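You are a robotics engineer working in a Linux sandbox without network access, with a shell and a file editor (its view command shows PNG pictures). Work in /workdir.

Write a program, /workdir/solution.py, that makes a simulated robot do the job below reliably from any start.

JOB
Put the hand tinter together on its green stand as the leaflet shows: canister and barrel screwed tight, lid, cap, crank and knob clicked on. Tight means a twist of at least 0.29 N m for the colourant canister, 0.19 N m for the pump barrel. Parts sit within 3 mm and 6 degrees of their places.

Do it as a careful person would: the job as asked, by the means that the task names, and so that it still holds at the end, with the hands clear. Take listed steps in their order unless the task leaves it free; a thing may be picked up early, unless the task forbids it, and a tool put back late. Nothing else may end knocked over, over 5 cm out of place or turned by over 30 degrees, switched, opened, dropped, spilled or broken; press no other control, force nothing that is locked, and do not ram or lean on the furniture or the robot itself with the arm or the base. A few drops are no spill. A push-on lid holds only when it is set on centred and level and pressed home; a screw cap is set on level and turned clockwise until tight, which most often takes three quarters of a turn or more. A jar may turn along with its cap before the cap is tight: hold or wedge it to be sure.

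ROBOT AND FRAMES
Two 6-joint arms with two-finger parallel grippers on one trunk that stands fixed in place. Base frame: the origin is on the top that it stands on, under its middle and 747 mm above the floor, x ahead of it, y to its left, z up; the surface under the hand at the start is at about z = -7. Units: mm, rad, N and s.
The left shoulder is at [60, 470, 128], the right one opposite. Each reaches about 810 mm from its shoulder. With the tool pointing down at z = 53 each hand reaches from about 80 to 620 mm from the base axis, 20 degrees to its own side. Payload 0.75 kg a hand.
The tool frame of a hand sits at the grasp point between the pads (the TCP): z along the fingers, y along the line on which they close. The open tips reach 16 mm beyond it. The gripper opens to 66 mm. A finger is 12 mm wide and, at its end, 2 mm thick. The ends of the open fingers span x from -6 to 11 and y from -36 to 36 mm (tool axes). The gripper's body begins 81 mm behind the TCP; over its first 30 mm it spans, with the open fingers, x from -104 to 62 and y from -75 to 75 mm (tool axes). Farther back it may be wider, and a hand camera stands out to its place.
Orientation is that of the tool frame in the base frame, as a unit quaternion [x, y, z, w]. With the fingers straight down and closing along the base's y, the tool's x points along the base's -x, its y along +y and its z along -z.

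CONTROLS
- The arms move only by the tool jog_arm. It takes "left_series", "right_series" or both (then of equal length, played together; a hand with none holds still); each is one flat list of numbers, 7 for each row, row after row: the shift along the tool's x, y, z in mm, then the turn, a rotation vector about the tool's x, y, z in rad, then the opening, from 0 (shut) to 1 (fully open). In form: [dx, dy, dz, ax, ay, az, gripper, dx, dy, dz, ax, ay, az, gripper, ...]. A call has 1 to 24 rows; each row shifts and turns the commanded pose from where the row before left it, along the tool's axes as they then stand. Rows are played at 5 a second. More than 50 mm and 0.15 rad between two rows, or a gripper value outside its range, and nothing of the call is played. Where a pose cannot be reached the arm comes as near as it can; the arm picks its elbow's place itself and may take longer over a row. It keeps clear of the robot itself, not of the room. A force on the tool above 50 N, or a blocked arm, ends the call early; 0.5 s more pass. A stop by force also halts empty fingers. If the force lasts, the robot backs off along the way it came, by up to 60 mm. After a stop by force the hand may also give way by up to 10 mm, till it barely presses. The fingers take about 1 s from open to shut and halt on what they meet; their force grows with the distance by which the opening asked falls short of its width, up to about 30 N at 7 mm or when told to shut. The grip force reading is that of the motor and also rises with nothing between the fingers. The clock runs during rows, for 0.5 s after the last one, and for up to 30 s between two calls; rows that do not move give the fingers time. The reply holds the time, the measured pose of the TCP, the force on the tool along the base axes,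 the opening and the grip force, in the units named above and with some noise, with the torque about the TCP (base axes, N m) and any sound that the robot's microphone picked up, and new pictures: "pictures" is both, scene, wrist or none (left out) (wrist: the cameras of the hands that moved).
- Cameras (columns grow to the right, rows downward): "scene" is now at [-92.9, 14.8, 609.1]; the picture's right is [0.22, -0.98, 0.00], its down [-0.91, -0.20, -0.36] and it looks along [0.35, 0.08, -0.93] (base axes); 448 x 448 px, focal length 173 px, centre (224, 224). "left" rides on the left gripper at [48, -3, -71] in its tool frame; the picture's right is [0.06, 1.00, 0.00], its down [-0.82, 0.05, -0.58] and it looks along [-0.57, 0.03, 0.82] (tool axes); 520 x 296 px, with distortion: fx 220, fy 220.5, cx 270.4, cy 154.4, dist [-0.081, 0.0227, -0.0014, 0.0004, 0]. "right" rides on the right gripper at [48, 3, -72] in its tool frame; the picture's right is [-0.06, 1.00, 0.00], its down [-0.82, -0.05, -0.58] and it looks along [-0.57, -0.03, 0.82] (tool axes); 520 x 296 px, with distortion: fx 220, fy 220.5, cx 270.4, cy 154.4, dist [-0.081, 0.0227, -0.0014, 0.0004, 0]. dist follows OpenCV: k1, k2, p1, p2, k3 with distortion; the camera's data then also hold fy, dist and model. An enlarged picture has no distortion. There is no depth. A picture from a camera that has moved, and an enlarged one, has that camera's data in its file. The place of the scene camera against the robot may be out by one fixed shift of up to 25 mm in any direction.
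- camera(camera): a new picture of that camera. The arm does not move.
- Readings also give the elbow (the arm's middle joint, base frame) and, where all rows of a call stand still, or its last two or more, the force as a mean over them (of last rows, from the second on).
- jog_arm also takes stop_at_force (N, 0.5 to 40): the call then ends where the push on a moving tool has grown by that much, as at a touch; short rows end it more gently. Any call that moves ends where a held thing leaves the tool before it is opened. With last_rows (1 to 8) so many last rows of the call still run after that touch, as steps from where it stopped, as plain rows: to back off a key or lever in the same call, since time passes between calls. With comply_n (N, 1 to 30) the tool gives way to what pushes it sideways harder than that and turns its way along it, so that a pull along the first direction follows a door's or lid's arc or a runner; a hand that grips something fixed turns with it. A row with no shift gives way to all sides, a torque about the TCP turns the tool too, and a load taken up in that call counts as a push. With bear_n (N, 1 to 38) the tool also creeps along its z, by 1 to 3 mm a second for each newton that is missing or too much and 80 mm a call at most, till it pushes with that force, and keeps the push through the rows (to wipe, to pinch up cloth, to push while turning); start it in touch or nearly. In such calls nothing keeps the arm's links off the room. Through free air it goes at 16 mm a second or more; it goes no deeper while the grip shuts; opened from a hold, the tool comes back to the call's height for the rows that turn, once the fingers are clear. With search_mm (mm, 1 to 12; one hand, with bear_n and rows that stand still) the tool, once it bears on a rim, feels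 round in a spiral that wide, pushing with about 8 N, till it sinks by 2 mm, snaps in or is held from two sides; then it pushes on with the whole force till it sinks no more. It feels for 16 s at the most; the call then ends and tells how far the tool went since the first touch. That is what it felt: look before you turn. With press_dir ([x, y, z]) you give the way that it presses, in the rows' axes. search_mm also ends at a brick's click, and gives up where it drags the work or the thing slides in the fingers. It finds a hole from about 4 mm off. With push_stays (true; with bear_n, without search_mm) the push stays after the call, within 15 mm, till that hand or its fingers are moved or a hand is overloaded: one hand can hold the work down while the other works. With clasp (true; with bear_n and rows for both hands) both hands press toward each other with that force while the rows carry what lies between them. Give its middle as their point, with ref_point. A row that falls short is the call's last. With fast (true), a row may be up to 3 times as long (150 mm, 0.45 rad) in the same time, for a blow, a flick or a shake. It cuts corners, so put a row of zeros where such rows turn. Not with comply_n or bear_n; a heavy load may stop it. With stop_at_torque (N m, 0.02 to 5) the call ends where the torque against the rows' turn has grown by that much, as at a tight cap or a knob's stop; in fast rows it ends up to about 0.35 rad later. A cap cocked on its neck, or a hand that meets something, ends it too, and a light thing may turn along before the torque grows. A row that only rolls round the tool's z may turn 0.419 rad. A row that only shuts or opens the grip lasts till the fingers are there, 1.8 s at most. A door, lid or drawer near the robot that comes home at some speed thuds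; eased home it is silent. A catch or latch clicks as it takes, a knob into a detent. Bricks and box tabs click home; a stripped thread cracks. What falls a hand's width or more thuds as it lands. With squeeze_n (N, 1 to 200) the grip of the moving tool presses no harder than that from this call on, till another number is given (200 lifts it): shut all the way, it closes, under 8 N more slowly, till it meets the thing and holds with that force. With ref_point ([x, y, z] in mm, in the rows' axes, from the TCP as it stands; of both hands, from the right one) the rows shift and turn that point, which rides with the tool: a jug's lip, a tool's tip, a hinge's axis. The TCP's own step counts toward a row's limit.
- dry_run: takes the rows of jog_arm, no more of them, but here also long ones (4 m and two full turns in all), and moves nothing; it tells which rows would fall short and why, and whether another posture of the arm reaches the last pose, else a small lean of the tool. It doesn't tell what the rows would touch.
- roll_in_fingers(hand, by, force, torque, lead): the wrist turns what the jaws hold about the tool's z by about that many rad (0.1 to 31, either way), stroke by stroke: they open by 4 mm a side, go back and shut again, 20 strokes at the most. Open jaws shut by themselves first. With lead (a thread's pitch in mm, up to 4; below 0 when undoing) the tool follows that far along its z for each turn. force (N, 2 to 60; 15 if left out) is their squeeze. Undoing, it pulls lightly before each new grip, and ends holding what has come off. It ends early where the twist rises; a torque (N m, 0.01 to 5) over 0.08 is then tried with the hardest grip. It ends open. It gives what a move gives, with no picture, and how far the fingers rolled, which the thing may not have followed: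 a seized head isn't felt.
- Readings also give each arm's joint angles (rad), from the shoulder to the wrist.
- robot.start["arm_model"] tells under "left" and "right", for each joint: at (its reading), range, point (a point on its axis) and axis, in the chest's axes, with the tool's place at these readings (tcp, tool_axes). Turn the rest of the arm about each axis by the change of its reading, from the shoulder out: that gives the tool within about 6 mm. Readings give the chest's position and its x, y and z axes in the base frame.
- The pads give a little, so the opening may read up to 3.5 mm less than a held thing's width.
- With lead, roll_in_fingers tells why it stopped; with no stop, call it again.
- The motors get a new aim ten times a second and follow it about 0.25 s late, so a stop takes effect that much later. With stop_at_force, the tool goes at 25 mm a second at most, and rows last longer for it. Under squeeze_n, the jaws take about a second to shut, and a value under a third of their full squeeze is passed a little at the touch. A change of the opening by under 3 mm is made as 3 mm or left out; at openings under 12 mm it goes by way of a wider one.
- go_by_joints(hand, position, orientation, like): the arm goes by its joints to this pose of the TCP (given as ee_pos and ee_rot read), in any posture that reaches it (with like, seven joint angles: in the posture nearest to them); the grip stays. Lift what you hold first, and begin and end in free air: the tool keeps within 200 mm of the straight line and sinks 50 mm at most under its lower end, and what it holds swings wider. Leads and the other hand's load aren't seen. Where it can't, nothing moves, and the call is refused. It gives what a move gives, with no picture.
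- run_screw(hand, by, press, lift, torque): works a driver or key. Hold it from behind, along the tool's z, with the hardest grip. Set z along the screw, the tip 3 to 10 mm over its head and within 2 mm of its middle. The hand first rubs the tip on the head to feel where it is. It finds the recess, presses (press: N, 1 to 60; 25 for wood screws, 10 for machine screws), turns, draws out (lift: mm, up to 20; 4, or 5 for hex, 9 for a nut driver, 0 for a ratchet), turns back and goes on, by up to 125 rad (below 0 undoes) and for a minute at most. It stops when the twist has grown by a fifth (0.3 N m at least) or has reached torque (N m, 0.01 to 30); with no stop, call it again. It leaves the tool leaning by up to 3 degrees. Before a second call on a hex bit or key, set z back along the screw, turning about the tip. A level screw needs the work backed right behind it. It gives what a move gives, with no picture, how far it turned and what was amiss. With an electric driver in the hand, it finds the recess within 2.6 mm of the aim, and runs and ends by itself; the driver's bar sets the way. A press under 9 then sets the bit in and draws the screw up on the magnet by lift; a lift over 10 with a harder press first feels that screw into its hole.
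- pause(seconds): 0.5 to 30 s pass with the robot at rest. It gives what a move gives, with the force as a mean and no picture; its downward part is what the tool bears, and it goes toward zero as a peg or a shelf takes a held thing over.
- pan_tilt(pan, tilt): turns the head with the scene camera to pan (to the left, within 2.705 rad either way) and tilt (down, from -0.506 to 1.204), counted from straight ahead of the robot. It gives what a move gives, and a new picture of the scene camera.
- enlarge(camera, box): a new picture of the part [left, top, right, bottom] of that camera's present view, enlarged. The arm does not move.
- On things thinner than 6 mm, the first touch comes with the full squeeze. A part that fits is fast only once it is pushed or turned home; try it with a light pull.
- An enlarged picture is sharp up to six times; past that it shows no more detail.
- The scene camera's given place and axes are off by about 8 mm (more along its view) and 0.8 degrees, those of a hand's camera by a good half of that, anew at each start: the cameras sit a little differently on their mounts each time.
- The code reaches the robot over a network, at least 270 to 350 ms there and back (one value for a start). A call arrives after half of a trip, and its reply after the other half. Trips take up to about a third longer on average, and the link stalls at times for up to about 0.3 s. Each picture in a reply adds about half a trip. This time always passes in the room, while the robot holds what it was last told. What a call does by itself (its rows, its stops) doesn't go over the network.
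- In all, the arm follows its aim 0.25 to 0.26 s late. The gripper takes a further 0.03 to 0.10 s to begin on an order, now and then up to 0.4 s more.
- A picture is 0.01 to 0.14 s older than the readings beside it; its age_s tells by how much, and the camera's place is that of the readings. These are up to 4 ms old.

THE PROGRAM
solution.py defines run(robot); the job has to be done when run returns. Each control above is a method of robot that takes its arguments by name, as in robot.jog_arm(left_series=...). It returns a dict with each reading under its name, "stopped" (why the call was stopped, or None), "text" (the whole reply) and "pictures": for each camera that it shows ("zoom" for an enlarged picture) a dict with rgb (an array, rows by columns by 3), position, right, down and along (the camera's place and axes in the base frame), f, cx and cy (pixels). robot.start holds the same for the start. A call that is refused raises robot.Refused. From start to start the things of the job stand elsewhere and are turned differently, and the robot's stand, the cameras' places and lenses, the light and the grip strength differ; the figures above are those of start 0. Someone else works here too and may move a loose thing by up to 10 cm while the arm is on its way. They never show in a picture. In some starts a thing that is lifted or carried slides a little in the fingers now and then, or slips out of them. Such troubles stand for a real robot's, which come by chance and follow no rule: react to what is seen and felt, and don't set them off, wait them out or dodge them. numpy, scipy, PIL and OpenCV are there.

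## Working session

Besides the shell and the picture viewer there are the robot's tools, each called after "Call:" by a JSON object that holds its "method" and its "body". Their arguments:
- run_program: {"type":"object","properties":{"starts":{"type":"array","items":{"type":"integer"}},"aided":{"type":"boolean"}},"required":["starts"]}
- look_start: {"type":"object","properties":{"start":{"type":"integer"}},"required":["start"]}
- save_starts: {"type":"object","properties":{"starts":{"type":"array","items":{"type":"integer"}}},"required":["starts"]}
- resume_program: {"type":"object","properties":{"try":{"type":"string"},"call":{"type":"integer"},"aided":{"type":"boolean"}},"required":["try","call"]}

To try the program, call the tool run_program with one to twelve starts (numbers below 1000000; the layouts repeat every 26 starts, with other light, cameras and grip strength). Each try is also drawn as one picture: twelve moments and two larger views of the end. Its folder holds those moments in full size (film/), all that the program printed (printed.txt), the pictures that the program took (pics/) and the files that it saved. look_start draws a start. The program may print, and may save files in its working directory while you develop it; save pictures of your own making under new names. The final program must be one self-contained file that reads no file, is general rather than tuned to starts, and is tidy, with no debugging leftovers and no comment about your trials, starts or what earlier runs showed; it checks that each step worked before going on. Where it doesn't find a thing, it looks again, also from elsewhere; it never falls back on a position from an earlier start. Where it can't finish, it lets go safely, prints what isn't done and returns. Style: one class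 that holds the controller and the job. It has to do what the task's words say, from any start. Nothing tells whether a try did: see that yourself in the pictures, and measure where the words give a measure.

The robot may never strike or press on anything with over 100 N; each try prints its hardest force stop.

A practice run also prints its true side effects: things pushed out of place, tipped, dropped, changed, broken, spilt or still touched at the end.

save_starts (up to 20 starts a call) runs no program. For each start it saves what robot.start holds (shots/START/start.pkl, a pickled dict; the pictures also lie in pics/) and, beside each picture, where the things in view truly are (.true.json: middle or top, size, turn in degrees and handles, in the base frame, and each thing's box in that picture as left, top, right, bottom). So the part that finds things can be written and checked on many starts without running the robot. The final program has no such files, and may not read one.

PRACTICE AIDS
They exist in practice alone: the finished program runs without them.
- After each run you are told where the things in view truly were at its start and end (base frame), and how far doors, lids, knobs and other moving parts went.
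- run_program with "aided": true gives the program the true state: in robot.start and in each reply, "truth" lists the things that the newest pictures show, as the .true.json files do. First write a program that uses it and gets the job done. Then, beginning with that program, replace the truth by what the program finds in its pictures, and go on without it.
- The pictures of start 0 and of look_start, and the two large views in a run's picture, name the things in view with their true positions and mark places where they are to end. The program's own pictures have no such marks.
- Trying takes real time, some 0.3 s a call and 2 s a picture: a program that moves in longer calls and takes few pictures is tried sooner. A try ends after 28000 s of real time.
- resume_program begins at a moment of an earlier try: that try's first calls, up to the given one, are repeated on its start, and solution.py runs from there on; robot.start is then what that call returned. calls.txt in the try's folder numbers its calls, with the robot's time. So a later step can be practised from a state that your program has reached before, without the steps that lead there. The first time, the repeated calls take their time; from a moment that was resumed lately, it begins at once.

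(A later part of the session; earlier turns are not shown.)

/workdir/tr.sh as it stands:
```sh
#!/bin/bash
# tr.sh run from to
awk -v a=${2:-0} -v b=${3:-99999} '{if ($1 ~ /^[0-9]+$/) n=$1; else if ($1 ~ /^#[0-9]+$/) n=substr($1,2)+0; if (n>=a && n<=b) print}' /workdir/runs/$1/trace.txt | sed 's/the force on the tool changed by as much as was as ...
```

```bash
cd /workdir; cat parts/h_job.py
```

```text
    # ------------------------------------------------------------ choosing a grasp

    def ease(self, side, name, pose, rise, aside=0.0):
        """How well each grasp of a part at a pose can be come to, and left upward by rise.

        The open fingers stand aside by a share of their play.
        """
        grasps = grasps_of(name)
        tools = pose @ grasps.tools
        tools[:, :, 3] += tools[:, :, 1] * (aside * (grasps.opening - grasps.width) / 2)[:, None]
        index = np.flatnonzero((tools[:, 2, 2] < -0.3) & (abs(tools[:, 2, 1]) < 0.55))
        tools = tools[index]
        q = inverse(side, np.array([tools, tools @ shift(0, 0, -20), tools @ shift(0, 0, -NEAR),
                                    shift(0, 0, min(rise / 2, 25)) @ tools, shift(0, 0, rise) @ tools]))
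        score, others = np.full(len(index), -np.inf), self.obstacles(name) + self.limits
        for opening in np.unique(grasps.opening):
            some = np.flatnonzero(self.reaches(side, q).all(0) & (grasps.opening[index] == opening))
            balls = arm_balls(side, q[:, some], hand_balls(opening))
            above, slim = balls[..., 2] - balls[..., 3] - self.table.height, balls[..., 3] < 11
            high = np.where(slim, above - min(self.sunk(name, pose), 0) > 1.2, above > 4).all((0, 2))
            some, balls = some[high], balls[:, high]
            if len(some):
                slim = balls[0, 0, :, 3] < 11
                tips = clearance(balls[:, :, slim], others, 8).min(0)
                rest = clearance(balls[:, :, ~slim], others, 16).min(0)
                trunk = clearance(placed(tools[some], hand_balls(opening)), self.trunk, 50)
                score[some] = np.where((tips > 1) & (rest > 1),
                                       1.5 * (tips - 8) + 0.8 * (rest - 16) - (50 - trunk) ** 3 / 1500, -np.inf)
        score -= awkwardness(q).max(0) + 8 * abs(tools[:, 2, 1]) + 6 * abs(aside)
        for bad, near, cost in self.bad_grasps:
            score[(norm((tools - bad)[:, :3, 3], axis=1) < near) & (angle_between(tools, bad) < near * DEG)] -= cost
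        good = score > -np.inf
        return Record(side=side, pose=pose, rise=rise, index=index[good], tools=tools[good], score=score[good], q=q[0, good])

    def sunk(self, name, pose):
        """The height of a part's lowest point over the table; below zero by the error of measurement."""
        return apply(pose, corners_of(SHAPES[name]))[:, 2].min() - self.table.height

    def carry(self, name, here, there):
        """The best way to take a part from one pose to another in one grip."""
        grasps = grasps_of(name)
        if not len(here.index) or not len(there.index):
            return Record(score=-np.inf)
        start = here.score - grasps.cost[here.index] - 1.5 * np.sqrt(abs(here.q - self.joints(here.side)).max(1))
        total = start[:, None] + there.score - 0.5 * abs(here.q[:, None] - there.q).max(2)
        total[grasps.key[here.index, None] != grasps.key[there.index]] = -np.inf
        i, j = np.unravel_index(total.argmax(), total.shape)
        first, second = here.index[i], there.index[j]
        return Record(score=total[i, j], name=name, side=here.side, rise=here.rise, goal=there.pose, direct=False,
                      tool=here.tools[i], grasp=grasps.tools[second], width=grasps.width[first], opening=grasps.opening[first])

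    def plan(self, step, favoured, aside):
        """How to move a part next: to its place, or to a spot where it can be gripped better."""
        name, pose = step.name, self.loose[step.name].pose
        entry = self.on_stand(step.x, step.entry)[:3, 3] - pose[:3, 3]
        rise = max(45, entry[2] + 12) if norm(entry[:2]) < 30 else 45
        home = self.ease('left', name, self.on_stand(step.x, step.rest), step.entry - step.rest + HOVER)
        here = [self.ease('left', name, pose, rise, aside)]
        best = self.carry(name, here[0], home)
        best.direct = True
        best.score += 10 * (favoured == 'left')
        if best.score < -20 or favoured == 'right':
            here = [h for h in (*here, self.ease('right', name, pose, rise, aside)) if len(h.index)]
            for spot in self.free_spots(name) if here else []:
                for (stage, onward), h in product(self.stages(name, spot, home), here):
                    option = self.carry(name, h, stage if h.side == 'left' else self.ease('right', name, stage.pose, 45))
                    option.score += onward / 2 - 6 - 3 * (stage.pose[2, 2] < 0.9) + 10 * (h.side == favoured)
                    best = max(best, option, key=lambda o: o.score)
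        return best

    def stages(self, name, spot, home):
        """The ways to set a part down on a spot, each with how well it gets home from there."""
        stages = [self.ease('left', name, shift(*spot) @ rest, 45) for rest in set_downs(name)]
        onward = [max(self.carry(name, stage, home).score, -150) for stage in stages]
        regrips = np.array([[self.carry(name, first, second).score - 15 for second in stages] for first in stages])
        for _ in range(2):
            onward = np.maximum(onward, (regrips + onward).max(1))
        return list(zip(stages, onward))

    def allowed_plan(self, step, favoured):
        """The best plan that the robot allows, if any. In a tight spot one finger may have to hug the part."""
        for _ in range(10):
            plans = [self.plan(step, favoured, 0.0)]
            if plans[0].score < -30:
                plans += [self.plan(step, favoured, aside) for aside in (-0.8, 0.8)]
            plan = max(plans, key=lambda other: other.score)
            if plan.score == -np.inf:
                break
            if all(self.allows(plan.side, plan.tool @ shift(0, 0, -back)) for back in (0, NEAR)):
                return plan
            self.bad_grasps += [(plan.tool, 10, np.inf), (plan.tool, 25, 5)]
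        return None

    def free_spots(self, name):
        """A few open places on the table, between the part and the stand."""
        points = np.array([(x, y, self.table.height) for x in range(120, 480, 30) for y in range(-150, 480, 30)])
        room = np.minimum(gap_to(self.obstacles(name), points + 10 * Z, 110), [inset(self.table, p) - 30 for p in points])
        merit = room - 0.08 * norm(points - self.last_seen[name], axis=1)
        merit[room < size_of(SHAPES[name]) / 2 + 5] = -np.inf
        chosen = []
        while len(chosen) < 5 and merit.max() > -np.inf:
            chosen.append(points[merit.argmax()])
            merit[norm(points - chosen[-1], axis=1) < 100] = -np.inf
        return chosen

    # ------------------------------------------------------------ handling

    def reach_for(self, step):
        """Bring a hand before a part, looking at it on the way, and return the plan that still holds."""
        name, looked, hopeless = step.name, None, 0
        for count in range(9):
            if name not in self.loose:
                self.search(name)
                looked = None
            plan = self.allowed_plan(step, looked)
            if plan:
                side, before, far = plan.side, plan.tool @ shift(0, 0, -NEAR), plan.tool @ shift(0, 0, -FAR)
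                left = untwist(inv(self.tool(side)) @ before)
                if looked == side and norm(left[:3]) < 12 + 2 * count and norm(left[3:]) < 0.3:
                    return plan
                self.bad_grasps.append((plan.tool, 30, 8))
                self.call_on(side)
                if self.hands[side].opening != plan.opening:
                    self.grip(side, plan.opening)
                self.travel(side, far if looked != side and self.room(side, inverse(side, far[None]))[0] > 10 else before)
            else:
                hopeless += 1
                side = hopeless < 3 and self.peek(self.loose[name].place[None], np.ones(1))[0]
                if not side:
                    self.false_places.append((name, self.loose.pop(name).place, 0.15))
                    raise Mishap('no hand can get at it')
            self.look_over(side, name, looked == side)
            if plan and name in self.loose:
                self.bad_grasps.pop()
            looked = side
        raise Mishap('its place stays unsure')

    def take(self, plan):
        side, hand = plan.side, self.hands[plan.side]
        if hand.opening != plan.opening:
            self.grip(side, plan.opening)
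        self.bad_grasps.append((plan.tool, 25, 5))
        self.reach_in(side, plan.tool)
        self.grip(side, 0, squeeze_n=SOFT_SQUEEZE if plan.name in SOFT else FULL_SQUEEZE)
        place = self.loose.pop(plan.name).place
        if not (-9.5 if plan.name in SOFT else -5) < self.reading[side + '_width'] - plan.width < 2:
            self.false_places.append((plan.name, place, 0.08))
            raise Mishap('the grip missed')
        off = inv(self.tool(side)) @ plan.tool
        pose, site = off @ inv(plan.grasp), apply(off, PADS)
        pose = nudged(pose, site, np.r_[-site[1] * Y, pose[1, 2] * np.cross(Y, pose[:3, 2])])  # the pads square it up
        hand.load = Record(name=plan.name, solids=SHAPES[plan.name], width=plan.width, opening=plan.opening, pose=pose)
        if self.glide(side, shift(0, 0, plan.rise) @ self.tool(side), 5, stop_at_force=BUMP + 5):
            raise Mishap('it is caught')
        self.bad_grasps.pop()

    def reach_in(self, side, tool):
        """Bring the open fingers round something, moving along them."""
        for back, allowed in ((32, 25), (18, 25), (10, 6), (4, 6), (0, 1.7)):
            goal = tool @ shift(0, 0, -back)
            stopped = self.glide(side, goal, 4, free=back > 15, stop_at_force=BUMP)
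            if not stopped and norm((self.tool(side) - goal)[:3, 3]) > allowed:
                stopped = self.glide(side, goal, stop_at_force=BUMP)
            if stopped or norm((self.tool(side) - goal)[:3, 3]) > max(allowed, 6):
                raise Mishap('the fingers met something')

    def check_load(self, side, view):
        """Measure how the part lies between the fingers: it may have slid or swung."""
        load, tool = self.hands[side].load, self.tool(side)
        kind, local = KINDS[load.name], Record(**vars(view))
        local.pose, local.hidden_by = inv(tool) @ view.pose, [body(view.shot.fingers, np.eye(4))]
        others = [body(b.solids, inv(tool) @ b.pose) for b in self.mounted.values()]
        squash = 1 - (self.reading[side + '_width'] + 0.8) / load.width if load.name in SOFT else 0
        solids = moved(load.solids, frame(np.eye(3) - squash * np.outer(load.pose[1, :3], load.pose[1, :3])))

        def fit_from(pose):
            fit = refine(local, body(solids, pose), others, [1.8, 0.8, 1.8, 0.02, 0.05, 0.04], 3.5)
            change = fit.pose @ inv(load.pose)
            surprise = np.hypot(norm(apply(change, PADS) - PADS) / 3, angle_between(fit.pose, load.pose) / (4 * DEG))
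            fit.rating = (fit.support + fit.all_round) / 2 / kind.usual - 0.06 * np.log(1 + surprise ** 2)
            return fit

        slides = [s for s in (-16, -11, -7, -3, 0, 3, 7, 12, 17) if abs(s - 4) < max(9, size_of(solids) / 5)]
        starts = [nudged(load.pose, PADS, np.r_[-slide * tool[2, :3] * (1, 0, 1), swing * DEG * Y])
                  for slide, swing in product(slides, (0, -4, 4, -10, 10, -20, 20))]
        fit = max(map(fit_from, starts), key=lambda other: other.rating)
        if not kind.is_round:
            fit = max(fit, *map(fit_from, fit.pose @ turn(Z, np.arange(-20, 21, 4) * DEG)), key=lambda other: other.rating)
        if fit.rating < 0.5 or self.reading[side + '_width'] < 0.75 * load.width:
            raise Mishap('it does not lie well between the fingers')
        load.pose = fit.pose
        return fit

    def lower(self, side, pose, caught, rocks=0):
        """Lower the load to a pose, or until it bears on something. Returns the height of its foot.

        The joints are springs, so the length of a step bounds its push. Below caught it may push harder.
        """
        load, stalls = self.hands[side].load, 0
        reached = self.foot_height(side)
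        while reached > pose[2, 3] and stalls < (4 if pose[2, 3] + 7 < reached < caught else 2) and not self.clicked:
            if rocks > 0 and stalls < 2:
                self.rock(side, 3 + 1.5 * stalls)
            else:
                self.glide(side, shift(0, 0, reached - pose[2, 3] - 4 - stalls) @ pose @ inv(load.pose), 2.5)
            before, reached = reached, self.foot_height(side)
            stalls, rocks = (stalls + 1, rocks) if before - reached < 1.1 else (0, rocks - 1)
        return reached

    def let_go(self, side, level=None):
        hand = self.hands[side]
        self.relax(side)
        load, hand.load = hand.load, None
        pose = self.tool(side) @ load.pose
        self.note(load.name, Record(solids=load.solids, pose=pose, level=level, rating=0.0,
                                    place=apply(pose, middle_of(load.solids))))
        self.grip(side, load.opening)
        self.withdraw(side)

    def set_down(self, side, pose):
        """Put the load on the table."""
        load = self.hands[side].load
        self.travel(side, shift(0, 0, 35) @ pose @ inv(load.pose))
        self.check_load(side, self.look(side, apply(self.tool(side) @ load.pose, middle_of(load.solids)), 60))
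        self.come_down(side, shift(0, 0, 7) @ pose @ inv(load.pose))
        self.lower(side, shift(0, 0, -2) @ pose, -np.inf)
        self.let_go(side, self.table.height)

    def fetch(self, step):
        """Get a part into the left hand, held so that it can go to its place."""
        for _ in range(5):
            plan = self.reach_for(step)
            self.take(plan)
            if plan.direct:
                return
            self.set_down(plan.side, plan.goal)
        raise Mishap('no good grip was found')

    # ------------------------------------------------------------ assembling

    def check_base(self, step, view, others):
        """Measure where what a part goes on lies, as this posture of the arm sees it."""
        stand = stand_pose(self.errors)
        solids = [s for name in step.on for s in moved(self.mounted[name].solids, inv(stand) @ self.mounted[name].pose)]
        others = others + [b for name, b in self.mounted.items() if name not in step.on]
        fit = refine(view, body(solids, stand), others, [2, 2, 1.5, 0.002, 0.002, 0.002], 3)
        self.bias = (fit.pose @ shift(step.x, 0, step.rest) - stand @ shift(step.x, 0, step.rest))[:3, 3]
        if fit.support < 0.4:
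            self.bias = np.zeros(3)
        return fit

    def insert(self, step):
        """Set the part in the left hand on its place, and let go."""
        load = self.hands['left'].load
        for _ in range(3):
            self.travel('left', self.on_stand(step.x, step.entry + HOVER) @ inv(load.pose))
            view = self.look_at_column(step, step.entry + HOVER)
            self.check_load('left', view)
            self.check_base(step, view, [body(load.solids, self.tool('left') @ load.pose)])
< truncated lines 260-301 >
....pose)[2, 3] > 12:
                break
            force += 3 * (before - reached < 5)
            stalls += before - reached < 1 and reached < home[2, 3] + 6
            reached = self.foot_height('left')
        return self.foot_height('left')

    def check_way(self, start, end):
        """Make sure that the hand, as it holds the part now, can go from one pose to another."""
        q = inverse('left', between(start, end, 15))
        balls = hand_balls(self.hands['left'].load.opening)
        if not self.reaches('left', q).all() or clearance(arm_balls('left', q, balls), self.obstacles()).min() < -2:
            raise Mishap('it has moved too far between the fingers')

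    def look_at_column(self, step, foot):
        low, high = min(foot, step.entry) - 30, max(foot, min(step.entry, step.caught + 30)) + step.height
        low = min(low, step.rest) if step.entry - step.rest < 50 else low
        return self.look_at('left', apply(self.on_stand(step.x, 0), turned('', (36, low), (36, high)).corners))

    def inspect(self, step, heights):
        """Look at a part's place. Tells whether the part stands there, its foot at one of some heights."""
        kind, view = KINDS[step.name], self.look_at_column(step, heights[0])
        self.check_base(step, view, [body(kind.solids, self.on_stand(step.x, heights[0]))])
        place, others = self.on_stand(step.x, 0), [b for name, b in self.mounted.items() if name != step.name]
        known = [inv(place) @ self.loose[step.name].pose] if step.name in self.loose else []
        known = [pose for pose in known if norm(pose[:2, 3]) < 40]

        def fit_from(pose, spread):
            spreads = [spread, spread, 1 + spread, spread / 35, spread / 35, 0.15]
            fit = refine(view, body(kind.solids, place @ pose), others, spreads, 3.5 if pose[2, 2] > 0.95 else 7)
            fit = rated(view, kind, fit, others)
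            if spread == 1:
                fit.rating = fit.all_round / kind.usual * ramp(fit.shown, 0.2, 0.45)
            return fit

        fit = best_of(fit_from(shift(0, 0, foot), 1) for foot in heights)
        rivals = [fit_from(shift(0, 0, foot), 1) for foot in np.arange(max(heights) + 5, step.entry + 3, 4)]
        if fit.rating < 0.85:
            rivals += [fit_from(pose, 5) for pose in known + misplacements(step)]
            rivals += [fit_from(turn(Z, way * DEG) @ shift(0, 0, heights[0]), 1)
                       for way in range(15, 0 if kind.is_round else 360, 15)]
        fit = max(fit, *rivals, key=lambda other: other.rating + 0.12 * (other is fit))
        offset = inv(place) @ fit.pose
        ray = unit((offset - inv(place) @ view.pose)[:3, 3])  # along it, the fit is least sure
        offset[:3, 3] -= ray * np.clip(offset[:2, 3] @ ray[:2] / (ray[:2] @ ray[:2] + 0.1), -4, 4)
        lean, heading = np.arccos(min(offset[2, 2], 1)), 0 if kind.is_round else np.arctan2(offset[1, 0], offset[0, 0])
        heading = np.arctan(np.tan(heading)) if step.name == 'paddle' else heading
        aligned = abs(heading) < 3 * DEG
        stands = norm(offset[:2, 3]) < 3 and offset[2, 3] < max(heights) + 3.5 and lean < 8 * DEG and aligned
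        if fit.rating > 0.62:
            fit.level = None
            fit.stuck = norm(offset[:2, 3]) < 4.5 and offset[2, 3] < step.caught + 2 and aligned
            self.note(step.name, fit)
        elif known:
            del self.loose[step.name]
        return fit.rating > 0.62 and stands

    def confirm(self, step, *heights):
        """Inspect a part from where the hand is, and if that leaves a doubt, from elsewhere too."""
        top, tool = self.on_stand(step.x, step.rest + step.height), self.tool('left')
        steepness = unit((tool @ self.mount('left') - top)[:3, 3])[2]
        if steepness < 0.975 and norm((tool - top)[:2, 3]) < 90 and self.inspect(step, heights):
            if steepness < 0.9 or self.loose[step.name].rating > 0.95:
                return True
        self.face(step)
        return self.inspect(step, heights)

    def free_sector(self, step, tool, opening):
        """The widest angle that the upright hand can roll through round a part, and the pose where that begins."""
        q = np.tile(inverse('left', tool), (59, 1))
        q[:, 5] = np.linspace(-2.9, 2.9, 59) + self.offsets('left')[5]
        tools = forward('left', q)
        room = np.min([self.room('left', inverse('left', shift(0, 0, height) @ tools), opening, step.name)
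                       for height in (step.home - step.rest, 0, 25)], 0)
        runs = [list(run) for free, run in groupby(range(len(room)), lambda i: room[i] > 2) if free]
        run = max(runs, key=len, default=[])
        if len(run) < 3:
            raise Mishap('there is no room to turn it')
        return 0.1 * (len(run) - 1), tools[run[0]]

    def screw(self, step):
        """Turn a part clockwise, stroke by stroke, until the twist shows that it is tight.

        The wrist springs back from such a stop, so last strokes follow in which the pads slip.
        """
        width, height, squeeze = SCREW_GRIPS[step.name]
        opening, clear = min(WIDEST, width + 12), step.height - height + 25
        stroke, first = self.free_sector(step, self.on_stand(step.x, step.rest + height + TIP) @ pointing(0), opening)
        self.grip('left', opening)
        self.travel('left', shift(0, 0, clear) @ first)
        if self.come_down('left', first, stop_at_force=BUMP):
            raise Mishap('the fingers met something')
        total, limit, stops, tight = 0.0, TURNS + 4, 0, False
        while total < limit - 0.05:
            start = shift(0, 0, -min(total, TURNS) * LEAD) @ first
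            self.roll(inverse('left', start)[5] - self.joints('left')[5], 0.35, 0)
            if norm((self.tool('left') - start)[:3, 3]) > 1.3:
                self.glide('left', start, free=True)
            self.grip('left', 0, squeeze_n=squeeze if total < TURNS + 0.5 or tight else FULL_SQUEEZE)
            if not -5 < self.reading['left_width'] - width < 2:
                raise Mishap('it is not between the fingers')
            before, angle = self.joints('left')[5], min(stroke, limit - total, max(TURNS - total, 0) + 0.7)
            stopped = self.roll(angle, 0.2 if total + angle < TURNS - 1 else 0.1, LEAD if total < TURNS else 0,
                                **({} if tight else {'stop_at_torque': 1.25 * step.torque}))
            total += max(self.joints('left')[5] - before, 0) if stopped else angle
            stops = stops + 1 if stopped else 0
            if stopped and (total > TURNS - 1 or stops == 3):
                tight, limit = True, total + 0.4
                self.tight |= total > TURNS - 1
            self.grip('left', opening)
        self.glide('left', shift(0, 0, clear + 10) @ self.tool('left'))
        return tight

    def roll(self, angle, step, lead, **options):
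        """Turn the left hand about its own axis, going along it by lead for each rad."""
        self.anchor('left')
        hand, count = self.hands['left'], int(abs(angle) / step) + 1
        hand.command = inverse('left', forward('left', hand.command) @ shift(0, 0, lead * angle))
        hand.command[5] += angle
        return self.jog('left', np.tile([0, 0, lead, 0, 0, 1], (count, 1)) * angle / count, **options)

    def press(self, step, pose):
        """Press a part home with the fingertips, until it clicks if it is to. A stiff rod is held by its end."""
        stiff = step.name in STIFF
        height = corners_of([s for s in SHAPES[step.name] if abs(s.middle[0]) < 1])[:, 2].max() - 7 * stiff
        top, home = apply(pose, height * Z), self.on_stand(step.x, step.home + height)[:3, 3]
        tool = self.pressing_pose(step, top, home, pose[:3, 2])
        self.grip('left', step.tips)
        self.travel('left', shift(0, 0, 36) @ tool)
        if self.come_down('left', shift(0, 0, 5) @ tool, stop_at_force=BUMP):
            raise Mishap('the fingers met something')
        self.take_aim('left', (PAD_X, 0, TIP), top, True)
        self.rock('left', 5)
        if stiff:
            self.grip('left', 0, squeeze_n=FULL_SQUEEZE)
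        goal = shift(*home - top) @ tool
        forces = [15, 25, 33, 38] if step.snaps else list(range(10, 39, 4 if stiff else 8))
        while forces and self.tool('left')[2, 3] > goal[2, 3] + (-6 if step.snaps or stiff else 0.5):
            before = self.tool('left')[2, 3]
            self.bear('left', forces[0], 7, goal)
            if before - self.tool('left')[2, 3] < 6 and forces.pop(0) >= step.firmly and self.clicked:
                break
        if stiff:
            self.relax('left')
            self.grip('left', step.tips)
        self.glide('left', shift(0, 0, 40) @ self.tool('left'), 8)
        return self.clicked or not step.snaps

    def pressing_pose(self, step, top, home, axis):
        """The upright hand with its tips on a point, turned so that they would level a cocked part."""
        tools = shift(*top) @ pointing(self.random.uniform(0, 2 * np.pi, 60)) @ shift(-PAD_X, 0, -TIP)
        q = inverse('left', np.array([shift(*way) @ tools for way in (home - top, 0 * Z, 30 * Z)]))
        room = clearance(arm_balls('left', np.nan_to_num(q), hand_balls(step.tips)[hand_balls(0)[:, 3] > 2]),
                         self.obstacles(step.name), 12).min(0)
        merit = room + 50 * abs(tools[:, :3, 1] @ axis) - awkwardness(q[0]) - abs(q[0] - self.joints('left')).max(1)
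        merit[~(self.reaches('left', q).all(0) & (room > 0))] = -np.inf
        if merit.max() == -np.inf:
            raise Mishap('there is no room to press it')
        return tools[merit.argmax()]

    @contextmanager
    def avoiding(self, thing):
        self.furniture.append(thing)
        try:
            yield
        finally:
            self.furniture.pop()

    def face(self, step):
        """Bring the open left hand where it sees a part's place aslant."""
        self.call_on('left')
        self.grip('left', WIDEST)
        target = self.on_stand(step.x, step.rest + step.height / 2)[:3, 3]
        column = turned('', (30, DECK), (30, min(step.entry, step.caught + 60) + step.height))
        with self.avoiding(body([column], self.on_stand(step.x, 0))):
            options = self.vantages('left', target, (150 + step.height / 2, 200 + step.height / 2), 12)
            options = self.random.permutation(options)[:60]
            if not len(options):
                raise Mishap('its place cannot be looked at')
            part = body(SHAPES[step.name], self.on_stand(step.x, step.rest))
            others = [b for name, b in self.mounted.items() if name != step.name]
            cameras = [Record(pose=tool @ self.mount('left'), hidden_by=[], **vars(HAND_LENS))
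                       for tool in forward('left', options)]
            cost = [8 * abs(unit(c.pose[:3, 3] - target)[2] - 0.6) - 5 * outline(c, part, others).shown for c in cameras]
            cost += awkwardness(options) + abs(options - self.joints('left')).max(1) / 2
            self.travel('left', forward('left', options[cost.argmin()]))

    def recover(self):
        """After a mishap: put down what is still held, and draw the hands clear."""
        for side, hand in self.hands.items():
            if hand.load and self.clicked:
                self.let_go(side)
            elif hand.load:
                self.put_away(side)
            elif norm(self.tool(side)[:3, 3] - PARKED[side][:3, 3]) > 60:
                if hand.opening == 0:
                    self.grip(side, min(WIDEST, self.reading[side + '_width'] + 12))
                self.withdraw(side)

    def put_away(self, side):
        """Lay the load on a free spot of the table, as it is held, feeling for the table."""
        load, tool = self.hands[side].load, self.tool(side)
        try:
            self.withdraw(side)
            self.last_seen[load.name] = tool[:3, 3]
            below = apply(frame(tool[:3, :3]) @ load.pose, corners_of(load.solids))[:, 2].min()
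            goals = np.array([shift(*spot + (30 - below) * Z) @ turn(Z, angle) @ frame(tool[:3, :3])
                              for spot in self.free_spots(load.name) for angle in (0, 0.7, -0.7, 1.5, -1.5)])
            room = self.room(side, inverse(side, goals.reshape(-1, 4, 4)))
            if len(room) and room.max() > 5:
                self.travel(side, goals[room.argmax()])
                self.lower(side, shift(0, 0, -45) @ self.tool(side) @ load.pose, -np.inf)
        finally:
            if self.hands[side].load:
                self.let_go(side, self.table.height)

    def fit_part(self, step):
        """One attempt at a step of the leaflet.

        A part that was pressed in vain is lifted and set on again; one that has clicked or got tight never is.
        """
        fast = self.clicked or self.tight
        seated = fast or (self.brought and self.confirm(step, step.rest, step.home) and not self.in_vain)
        self.in_vain = False
        if not seated:
            self.fetch(step)
            self.brought = True
            self.insert(step)
            seated = self.clicked or self.confirm(step, step.rest)
        if not seated and not (step.tips and getattr(self.loose.get(step.name), 'stuck', False)):
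            raise Mishap('it does not sit on its place')
        if step.torque and not self.screw(step):
            raise Mishap('it does not get tight')
        if not seated or step.firmly or (step.snaps and not self.clicked):
            self.in_vain = not self.press(step, self.on_stand(step.x, step.rest) if seated else self.loose[step.name].pose)
            if self.in_vain:
                raise Mishap('it does not click')
        if not (fast or self.clicked or (seated and step.home == step.rest) or self.confirm(step, step.home)):
            raise Mishap('it is not home')
        self.loose.pop(step.name, None)
        self.mounted[step.name] = body(SHAPES[step.name], stand_pose(self.errors) @ shift(step.x, 0, step.home))

    def try_step(self, step):
        self.clicked = self.tight = self.brought = self.in_vain = False
        self.bad_grasps.clear()
        for attempt in range(ATTEMPTS):
            try:
                if attempt:
                    self.recover()
                self.fit_part(step)
                return
            except self.troubles as trouble:
                print(f'{step.name}: {trouble}')
        raise Mishap(f'the {step.name} could not be fitted')

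    def run(self):
        try:
            self.get_ready()
            for step in STEPS:
                self.try_step(step)
        except self.troubles as trouble:
            print(f'Giving up: {trouble}. Not done: {", ".join(self.to_do())}.')
        for finish in (self.recover, lambda: self.park('left'), lambda: self.park('right')):
            try:
                finish()
            except self.troubles as trouble:
                print(f'While clearing the hands: {trouble}')


def run(robot):
    Assembler(robot).run()
```

```bash
cd /workdir; sed -n 255,305p parts/h_job.py; cat parts/b_models.py
```

```text
        for _ in range(3):
            self.travel('left', self.on_stand(step.x, step.entry + HOVER) @ inv(load.pose))
            view = self.look_at_column(step, step.entry + HOVER)
            self.check_load('left', view)
            self.check_base(step, view, [body(load.solids, self.tool('left') @ load.pose)])
            start, end = (self.on_stand(step.x, height) @ inv(load.pose) for height in (step.entry + 5, step.rest))
            self.check_way(start, end)
            self.come_down('left', start)
            if self.feel_in(step):
                self.let_go('left')
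                return
            self.glide('left', shift(0, 0, HOVER - 5) @ start, 5)
        raise Mishap('it does not go in')

    def feel_in(self, step):
        """Lower the load on its place. Where it stands on a rim, lift it and try the next likeliest spot.

        Tells whether it may be let go: it is caught, or else so far down that it cannot fall off.
        """
        grid = np.mgrid[-4:4.1:0.25, -4:4.1:0.25, :1].reshape(3, -1).T
        chance = 1 / (1 + (norm(grid, axis=1) / 2) ** 2)
        entry, caught = self.on_stand(step.x, step.entry)[:3, 3], self.on_stand(step.x, step.caught)[2, 3]
        reached, depth = entry[2], step.caught - 5 if step.name in STIFF else step.rest - 2
        for count in range(6):
            aim, foot = grid[chance.argmax()], self.hands['left'].load.pose[:3, 3]
            self.take_aim('left', foot, np.r_[entry[:2], reached] + aim, free=reached > entry[2] - 2.5)
            tried = apply(self.tool('left'), foot) - entry
            reached = self.lower('left', shift(*aim) @ self.on_stand(step.x, depth), caught, rocks=3)
            if step.name in STIFF:
                reached = self.drive(step, caught)
            if reached < caught or self.clicked or (count == 5 and reached < entry[2] - 20):
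                return True
            chance *= 1 - 0.9 * np.exp(-(norm((grid - tried)[:, :2], axis=1) / 1.1) ** 4)
            self.rock('left', -POISE)
        return False

    def drive(self, step, caught):
        """Push a stiff part in, harder while it hardly moves. Returns the height of its foot."""
        load, home = self.hands['left'].load, self.on_stand(step.x, step.home)
        goal, held = home @ inv(load.pose), load.pose
        force, stalls, reached = 9, 0, self.foot_height('left')
        while force < 37 and reached > home[2, 3] - 4 + 5 * stalls:
            self.bear('left', force, 5 if reached > caught - 10 else 8, goal)
            before, reached = reached, self.foot_height('left')
            if reached < caught - 10 <= before:
                self.check_load('left', self.look_at_column(step, step.entry))
            if reached > caught or (inv(held) @ load.pose)[2, 3] > 12:
                break
            force += 3 * (before - reached < 5)
            stalls += before - reached < 1 and reached < home[2, 3] + 6
            reached = self.foot_height('left')

# ---------------------------------------------------------------- the things

# The stand's frame: on the table under the middle of the top plate, x toward the pump.
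CANISTER_X, PUMP_X, DECK = -40.0, 45.0, 70.0
STAND = [box('green', (-90, 90), (-50, 60), (0, 6), 1.2), box('green', (-69.5, -5), (-20, 30), (3, 61), 1.5),
         box('green', (-85, 85), (-40, 40), (58, DECK), 1.5),
         turned('brass', (9, DECK), (9, 89.6), (8, 90.6), x=CANISTER_X),
         turned('brass', (9, DECK), (9, 80.5), (8, 81.5), x=PUMP_X)]
LEAFLET = [solid('white', [(x, y, z) for x, z in ((0, 0), (193, 0), (135, 265)) for y in (-210, 210)])]
RACK = [box('wood', (-90, 90), (-20, 20), (0, 20), 1)]
RACK_PLACES = {'paddle': shift(-65, 0, 4), 'plunger': shift(0, 0, 4)}
POLE = [turned('black', (56, -10), (56, 60)), turned('black', (40, 60), (40, 125)),
        solid('black', corners_of([turned('black', (22, 100), (22, 110)), turned('black', (18, 490), (18, 500), x=-120)]))]
POLE_GUARD = [solid('', corners_of([turned('', (45, 110), (45, 120)), turned('', (45, 520), (90, 660), x=-120)]))]
WALL = [box('', (0, 500), (-1500, 1500), (-100, 1200))]
ARM_PLATE = [box('slate', (-215, 106), (-106, 106), (-3, 0))]
ARM_FOOT = [box('black', (-215, 45), (-106, 106), (-12, 0)), box('black', (-200, 0), (-55, 55), (0, 70)),
            turned('black', (102, 0), (102, 22), (78, 30)), turned('black', (78, 0), (78, 80), (62, 160))]

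SHAPES = {
    'seal': [turned('black', (18, 0), (19, 1), (19, 7), (18, 8))],
    'canister': [turned('grey', (27, 0), (28, 1), (28, 35.5)), turned('clear', (28, 35.5), (28, 105))],
    'paddle': [turned('white', (4.5, 0), (6, 1.5), (6, 103)), turned('steel', (4, 103), (4, 112), (3, 113)),
               box('white', (-21, 21), (-1.5, 1.5), (27, 44)), box('white', (-21, 21), (-1.5, 1.5), (51.5, 68.5))],
    'lid': [turned('red', (23, 0), (24.5, 1.5), (24.5, 7)), turned('red', (28, 7), (29, 8), (29, 16), (28, 17))],
    'crank': [turned('black', (11, 0), (11, 15), (9.5, 16.5)), box('black', (0, 39), (-5, 5), (0.5, 5.5)),
              turned('black', (3.5, 5.5), (6, 12), (6, 24), (4, 27), x=35)],
    'valve': [turned('brass', (3.5, 0), (5, 1.5), (5, 13)), turned('brass', (8, 13), (8, 22.5), (6.5, 24))],
    'barrel': [turned('grey', (17, 0), (18, 1), (18, 30)), turned('clear', (15, 30), (15, 95))],
    'plunger': [turned('white', (10.5, 0), (11.5, 1), (11.5, 14)), turned('steel', (6, 14), (6, 96)),
                turned('steel', (4, 96), (4, 105), (3, 106))],
    'cap': [turned('blue', (10, 0), (11.5, 1.5), (11.5, 7)), turned('blue', (16, 7), (17, 8), (17, 16.3), (16, 17.3))],
    'collar': [turned('yellow', (11, 0), (12, 1), (12, 13), (11, 14))],
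    'knob': [turned('red', (9, 0), (10, 1), (10, 12)), turned('red', (10, 12), (15, 15), (15, 23), (11, 26))],
}


def resting(solids, tilt, roll=0, spin=0):
    """The pose in which solids, turned by so many degrees, touch the ground."""
    pose = turn(Y, tilt * DEG) @ turn(X, roll * DEG) @ turn(Z, spin * DEG)
    return shift(0, 0, -apply(pose, corners_of(solids))[:, 2].min()) @ pose


def kind_of(solids, colour, patch, usual, *attitudes, step=12, sweep=180):
    """What to look for: a patch of colour so many mm wide, the share of the outline
    that usually shows as an edge, and the ways in which the thing can rest."""
    is_round = np.ptp(corners_of(solids), axis=0)[:2].std() < 0.1
    rests = [resting(solids, *np.atleast_1d(a)) for a in attitudes]
    return Record(solids=solids, colour=colour, patch=patch, usual=usual, is_round=is_round,
                  rests=[turn(Z, yaw * DEG) @ rest for rest in rests
                         for yaw in ([0] if is_round and abs(rest[2, 2]) > 0.99 else range(-sweep, sweep, step))])


def resting_as(kind, rests):
    return Record(**{**vars(kind), 'rests': rests})


def rack_with(*names):
    return kind_of(RACK + [s for name in names for s in moved(RACKED[name].solids, RACK_PLACES[name])],
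                   'white', 25, 0.62, 0, step=4)


STAND_KIND = kind_of(STAND, 'green', 80, 0.9, 0, step=6)
LEAFLET_KIND = kind_of(LEAFLET, 'white', 250, 0.8, 0, step=4, sweep=60)
RACKED = {'paddle': kind_of(SHAPES['paddle'], 'white', 30, 0.7, 0, step=8, sweep=90),
          'plunger': kind_of([turned('white', (1, 0), (11, 16), (11, 16.2)), *SHAPES['plunger'][1:]], 'white', 18, 0.6, 0)}
RACK_KINDS = {names: rack_with(*names) for names in (('paddle', 'plunger'), ('plunger',), ('paddle',))}
KINDS = {
    'seal': kind_of(SHAPES['seal'], 'black', 30, 0.95, 0, 90),
    'canister': kind_of(SHAPES['canister'], 'grey', 45, 0.6, 0, 90, 180, step=8),
    'paddle': kind_of(SHAPES['paddle'], 'white', 35, 0.7, (90, 0, 78), (90, 0, 102), step=8),
    'lid': kind_of(SHAPES['lid'], 'red', 50, 0.8, 0, 90, 180),
    'crank': kind_of(SHAPES['crank'], 'black', 30, 0.87, 0, (8, 90), (8, -90)),
    'valve': kind_of(SHAPES['valve'], 'brass', 17, 0.9, 0, 90, 180, step=20),
    'barrel': kind_of(SHAPES['barrel'], 'grey', 32, 0.62, 0, 92.6, 180, step=8),
    'plunger': kind_of(SHAPES['plunger'], 'white', 20, 0.7, 0, 93.8, step=5),
    'cap': kind_of(SHAPES['cap'], 'blue', 30, 0.8, 0, 49, 90, 180, step=20),
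    'collar': kind_of(SHAPES['collar'], 'yellow', 23, 0.9, 0, 90, step=20),
    'knob': kind_of(SHAPES['knob'], 'red', 28, 0.85, 0, 70, 90, 180, step=20),
}


def step_of(name, x, on, entry, caught, rest, home, torque=0.0, tips=0.0, snaps=False, firmly=0):
    """A step of the leaflet. The part goes at x, on the things named. By the height of its foot: it may
    touch them from entry on, can be let go once it is caught, and comes to rest. Then it is screwed
    home with a torque, or, if it snaps or sticks, pressed home with the fingertips so far apart,
    and at least so firmly."""
    return Record(name=name, x=x, on=on.split(), entry=entry, caught=caught, rest=rest, home=home,
                  torque=torque, tips=tips, snaps=snaps, firmly=firmly, height=corners_of(SHAPES[name])[:, 2].max())


STEPS = [
    step_of('seal', CANISTER_X, 'stand', 91, 84, 70, 70, tips=26),
    step_of('canister', CANISTER_X, 'stand seal', 91, 88.3, 84, 78, torque=0.29),
    step_of('paddle', CANISTER_X, 'stand canister', 183, 100, 94, 94),
    step_of('lid', CANISTER_X, 'stand canister', 207, 181, 178, 177, tips=30, snaps=True),
    step_of('crank', CANISTER_X, 'lid', 207, 201.5, 198, 197, tips=11, snaps=True),
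    step_of('valve', PUMP_X, 'stand', 82, 78, 71, 71, tips=5),
    step_of('barrel', PUMP_X, 'stand', 95, 78.7, 76, 70, torque=0.19),
    step_of('plunger', PUMP_X, 'stand barrel', 165, 163.2, 98, 98, tips=22),
    step_of('cap', PUMP_X, 'stand barrel', 204, 163.6, 159.5, 158.5, tips=22, snaps=True),
    step_of('collar', PUMP_X, 'lid cap', 204, 187, 176, 176, tips=17),
    step_of('knob', PUMP_X, 'lid cap collar', 204, 198.5, 195, 194, tips=5, snaps=True, firmly=33),
]
SOFT, STIFF = {'seal'}, {'plunger'}


def misplacements(step):
    """Poses in which a part may be left leaning or cocked on its place."""
    if step.height < 50:
        cases = [(4, step.caught + 2), *product((22, 45), (step.entry - 5, step.caught - 3))]
    else:
        cases = [(2.5, step.rest), (3, step.caught - 10), (3, step.caught), (8, step.caught), (14, step.caught - 3)]
    return [turn(Z, way) @ shift(2.5 * (step.height < 50), 0, foot) @ turn(Y, lean * DEG) @ turn(Z, -way)
            for lean, foot in cases for way in np.arange(0, 360, 24 if lean * step.height > 1200 else 45) * DEG]
```

```bash
cd /workdir; cat stress.py; for r in 39 40 43 46 49; do echo == $r; grep -E "^[a-zA-Z]|DROP" runs/054_start$r/trace.txt | cut -c1-150 | head -40; done
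```

```text
import sys; sys.path.insert(0,'/workdir')
import tracer
from tracer import *
def run(robot):
    rng=np.random.default_rng(int(robot.start['pictures']['scene']['rgb'].sum()));done=set();plain=T.travel
    pad=[t['centre'] for t in robot.start.get('truth',[]) if 'paddle' in t['name']]
    if KEYED and pad and norm(np.subtract(pad[0][:2],(359,66)))<3:
        on,fp=T.on_stand,T.fit_part
        def fit_part(s,step):
            if step.name=='valve': raise KeyboardInterrupt
            if step.name=='crank': T.on_stand=lambda s,x,h:on(s,x,h)@turn(Z,1.0)
            fp(s,step)
        T.fit_part=fit_part;sol.STEPS[:]=sol.STEPS[:5]
        return tracer.go(robot,attempts=2)
    def travel(s,side,goal):
        load=s.hands[side].load
        if load and load.name not in done:
            done.add(load.name)
            if rng.random()<(.6 if load.name in('paddle','plunger') else .35):
                c=s.route(side,inverse(side,goal));path=np.vstack([s.leg(side,a,b,24)[1:] for a,b in zip(c,c[1:])])
                s.follow(side,path[:rng.integers(len(path))+1]);s.say('DROP',load.name,(s.tool(side)@load.pose)[:3,3])
                s.grip(side,load.opening);s.grip(side,0)
        plain(s,side,goal)
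    T.travel=travel
    tracer.go(robot)
KEYED=True
== 39
crank: the fingers met something
== 40
 194 t420 DROP paddle [273.8 159.  222.1]
paddle: it slipped out of the fingers
paddle: it is not to be seen
paddle: it is not to be seen
paddle: it is not to be seen
paddle: it is not to be seen
paddle: it is not to be seen
Giving up: the paddle could not be fitted. Not done: paddle, lid, crank, valve, barrel, plunger, cap, collar, knob.
== 43
 200 t433 DROP paddle [288.6 111.6 210.7]
paddle: it slipped out of the fingers
paddle: no hand can get at it
paddle: no hand can get at it
paddle: no hand can get at it
paddle: no hand can get at it
paddle: no hand can get at it
Giving up: the paddle could not be fitted. Not done: paddle, lid, crank, valve, barrel, plunger, cap, collar, knob.
== 46
 136 t305 DROP canister [275.4 267.8 117.1]
canister: it slipped out of the fingers
 318 t612 DROP lid [200.  165.2 280.4]
lid: it slipped out of the fingers
lid: it does not click
lid: it does not click
lid: it does not click
lid: it is not to be seen
lid: it is not to be seen
Giving up: the lid could not be fitted. Not done: lid, crank, valve, barrel, plunger, cap, collar, knob.
== 49
 133 t305 DROP canister [244.2 186.2 157.2]
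canister: it slipped out of the fingers
 235 t512 DROP paddle [278.3 120.  218.8]
paddle: it slipped out of the fingers
paddle: it is not to be seen
paddle: it is not to be seen
paddle: it is not to be seen
paddle: it is not to be seen
paddle: it is not to be seen
Giving up: the paddle could not be fitted. Not done: paddle, lid, crank, valve, barrel, plunger, cap, collar, knob.
```

```bash
cd /workdir; ./tr.sh 054_start46 310 520 | head -150
```

```text
 317 t609 take left score 5.2 slant 0 site 15 w 56.7 [151.4 161.1 27.3]
 318 t612 DROP lid [200. 165.2 280.4]
 #319 heard: thud F [-2.7, 2.9, -4.1] Tz 0.06 w 66.0 
lid: it slipped out of the fingers
 322 t619 STEP lid 816s
 325 t625 base s0.58 sh0.37 [ 0.2 1.1 -0.2]
 325 t625 inspect False r0.33 s0.29 sh1.00 [ 0.2 -0.1 0.5] [-0.3 0.4 -0.1] T [ 78. -199.] yaw-44 tilt180 foot-0
 325 t625 search lid
 332 t632 survey scene {'lid': 1.07, 'crank': 1.04, 'valve': 0.99, 'barrel': None, 'plunger': 0.93, 'cap': 0.99, 'collar': 0.75, 'knob': 0.94}
 338 t660 look lid r1.14 moved [ 2.3 1.6 -1.9] tilt 0 sunk -2.7
 343 t665 look lid r1.14 moved [-0.5 0.1 -1.5] tilt 0 sunk -4.3
 352 t679 take left score 2.9 slant 15 site 12 w 56.1 [ 68.7 131.5 17. ]
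 355 t685 load r1.15 sh0.98 [-0.3 -0.2 0.3] [-0.1 0.3 -0.2]
 355 t685 base s0.83 sh0.11 [ 0.5 -0. 0.3]
 365 t698 settle 7 [ 0.3 0.1 -6.1] [ 1.1 -1.6 -5.6]
 377 t713 lower 12 [-39.1 0.2 178.1] ok F [-0.9, -0.3, 12.3]
 384 t724 base s0.64 sh0.28 [-0.3 0.2 -0.3]
 384 t724 inspect True r0.85 s0.65 sh1.00 [ 0.7 -0.7 -0.9] [ 1.3 -0.1 0.7] T [ 3. -2.] yaw11 tilt180 foot183
 390 t735 settle 1 [ 0.3 -0.2 -5.4] [ 0.7 -0.7 -5.4]
lid: it does not click
 398 t750 STEP lid 1075s
 402 t756 base s0.67 sh0.27 [-0.7 0.3 0.6]
 402 t756 inspect True r0.69 s0.51 sh1.00 [ 1.3 -0.1 -1.1] [ 0.8 -0.1 -2.3] T [ 4. -1.] yaw11 tilt180 foot183
 406 t764 look lid r1.17 moved [ 1.1 -0.9 -0.1] tilt 3 sunk 176.4
 410 t769 look lid r1.20 moved [-0.1 0.2 0. ] tilt 1 sunk 177.1
 419 t783 take left score 2.8 slant 0 site 15 w 56.7 [269.2 183.1 203.6]
 421 t785 load r1.10 sh1.00 [ 0.2 -0. -0.6] [0.4 0.3 0. ]
 421 t785 base s0.75 sh0.42 [-0.2 0.1 0.5]
 425 t792 settle 1 [-0.6 0.4 -4.2] [ 0.7 -1.2 -4.3]
 433 t802 lower 8 [-38. 0.2 191.5] HIGH F [1.4, -2.0, 11.5]
 436 t805 settle 2 [ 0.6 1.5 -3.5] [ 1.2 -0. -3.6]
 439 t808 lower 3 [-37.5 0.3 191.7] HIGH F [-2.7, 2.7, 3.3]
 442 t812 settle 2 [ 1.3 2.4 -5.9] [ 1.3 -0.4 -5.7]
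 447 t818 lower 5 [-38.5 1.2 191.6] HIGH F [0.6, -0.7, 10.6]
 449 t820 settle 1 [ 0.1 0.4 -3.8] [ 0.5 -0.4 -5.1]
 453 t825 lower 4 [-35.8 2.7 191.8] HIGH F [-3.3, 2.9, 4.7]
 456 t829 settle 2 [-0.7 2.2 -4. ] [ 1.3 -1.2 -4.4]
 460 t834 lower 4 [-37.9 -0.6 191.9] HIGH F [-2.0, 3.2, 3.0]
 463 t837 settle 2 [ 2.2 -0.1 -4.6] [ 1.5 -0.7 -5.2]
 467 t842 lower 4 [-36.7 -0.5 191.5] HIGH F [-2.1, 3.2, 1.8]
 471 t847 load r1.10 sh0.97 [-0.1 0.2 0. ] [ 0.2 0. -0.1]
 471 t847 base s0.77 sh0.38 [-0.1 -0.1 0.5]
 478 t857 settle 4 [ 0.4 -0.2 -5.3] [ 1.3 -1. -5.3]
 484 t865 lower 6 [-39.3 2. 202.5] HIGH F [0.5, -1.3, 8.0]
 487 t868 settle 2 [-2.4 0.3 -4.9] [-1.4 -0.9 -5. ]
 493 t876 lower 6 [-38.7 2.6 191.6] HIGH F [0.2, -0.1, 9.3]
 496 t879 settle 2 [-2.5 1.4 -2.8] [-0.2 -1.1 -3.5]
 503 t888 lower 7 [-39.4 1.7 178. ] ok F [0.9, -0.3, 12.3]
 507 t893 base s0.74 sh0.35 [-0.1 -0.1 0.4]
 507 t893 inspect True r1.15 s0.92 sh1.00 [ 0.8 1.8 -0.2] [-0.3 0.1 0.2] T [4. 0.] yaw13 tilt180 foot183
 515 t904 settle 3 [ 0.1 -0.1 -5.4] [ 0.1 -0.6 -5.2]
lid: it does not click
```

```bash
cd /workdir; ./tr.sh 054_start39 | tail -40
```

```text
 182 t389 look paddle r1.01 moved [-0.4 0.2 0. ] tilt 0 sunk 4.0
 191 t405 take left score 6.3 slant 0 site 100 w 10.6 [366.5 69.5 114.4]
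 194 t410 load r1.16 sh0.90 [ 0.8 0.4 -2.5] [ 1. 0.2 -0.6]
 194 t410 base s0.70 sh0.58 [-1.3 -0.2 0.3]
 199 t418 settle 2 [-0.1 -0.9 -6.7] [ 0.9 -0.6 -4.1]
 226 t452 lower 27 [-38.8 2.5 97.1] ok F [1.7, -0.7, 10.0]
 230 t457 base s0.67 sh0.64 [-0.7 -0.6 0.6]
 230 t457 inspect True r1.03 s0.76 sh0.90 [-0. 0. 0.3] [ 0.1 0. -0.8] T [-0. -6.] yaw0 tilt0 foot94
 230 t457 STEP lid 615s
 236 t466 look lid r1.17 moved [-4.6 0.6 1.5] tilt 0 sunk 1.4
 240 t470 look lid r1.08 moved [ 0.3 -0.4 -0.2] tilt 0 sunk 1.2
 249 t484 take left score 5.6 slant 0 site 15 w 56.6 [447.4 518. 26.1]
 252 t490 load r1.03 sh0.99 [ 0.5 0. -0.5] [-0.1 -0.9 -0.2]
 252 t490 base s0.77 sh0.33 [-1. -0.5 -0.1]
 257 t497 settle 2 [-0.5 0.3 -5.2] [ 0.9 -0.8 -4.5]
 274 t520 lower 17 [-38.9 1.5 182.5] HIGH F [0.8, -0.1, 4.7]
 277 t523 settle 2 [-0. 0.1 -5.1] [ 1.2 -1.2 -5.7]
 282 t529 lower 5 [-40. 0.3 179.1] ok F [-2.2, 2.1, 8.5]
 286 t534 base s0.81 sh0.23 [-1.2 -0.4 -0.2]
 286 t534 inspect True r1.20 s0.96 sh1.00 [0.1 0.2 1.7] [ 0.2 0.2 -0.4] T [-0. -5.] yaw21 tilt0 foot177
 295 t547 settle 4 [ 0.2 0.9 -4.8] [ 0.7 -0.6 -4.7]
 #297 heard: snap F [-2.1, 1.7, 17.4] Tz -0.04 w 30.4 {'bear_n': 15}
 299 t554 STEP crank 745s
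 305 t561 look crank r0.96 moved [-1.5 -0.1 -0.3] tilt 90 sunk -0.4
 309 t565 look crank r0.91 moved [0.2 0.5 0.2] tilt 90 sunk -0.2
 317 t575 take left score -1.3 slant 40 site 14 w 30.0 [437.4 163.3 14.9]
crank: the fingers met something
 318 t577 STEP crank 770s
 323 t586 look crank r0.96 moved [ 0.7 -0.5 0.1] tilt 90 sunk -0.2
 327 t590 look crank r0.83 moved [0. 0.8 0.5] tilt 90 sunk 0.4
 336 t604 take left score -1.4 slant 40 site 14 w 20.5 [438.8 158.8 20.9]
 339 t612 load r0.86 sh0.77 [-1.1 0.2 -0.4] [-0.3 0.1 -0.1]
 339 t612 base s0.93 sh0.39 [-0.7 -0.2 1.8]
 343 t618 settle 1 [ 0.5 -0.1 -5.1] [ 1.8 -0.4 -5.2]
 351 t628 lower 8 [-20.9 34.1 196.2] ok F [0.4, 3.4, 11.4]
 355 t633 base s0.86 sh0.82 [-0.7 0.2 1.8]
 355 t633 inspect True r0.99 s0.86 sh1.00 [ 1. -0.5 -0.5] [-0.1 -0.3 -0.3] T [11. -4.] yaw57 tilt0 foot197
 365 t648 settle 4 [ 1.1 1.1 -4.8] [ 1.4 -0.7 -4.8]
 #368 heard: snap F [-0.8, 1.6, 31.3] Tz -0.05 w 11.4 {'bear_n': 25}
 372 t663 END [] 886s cpu 51 mem 204
```

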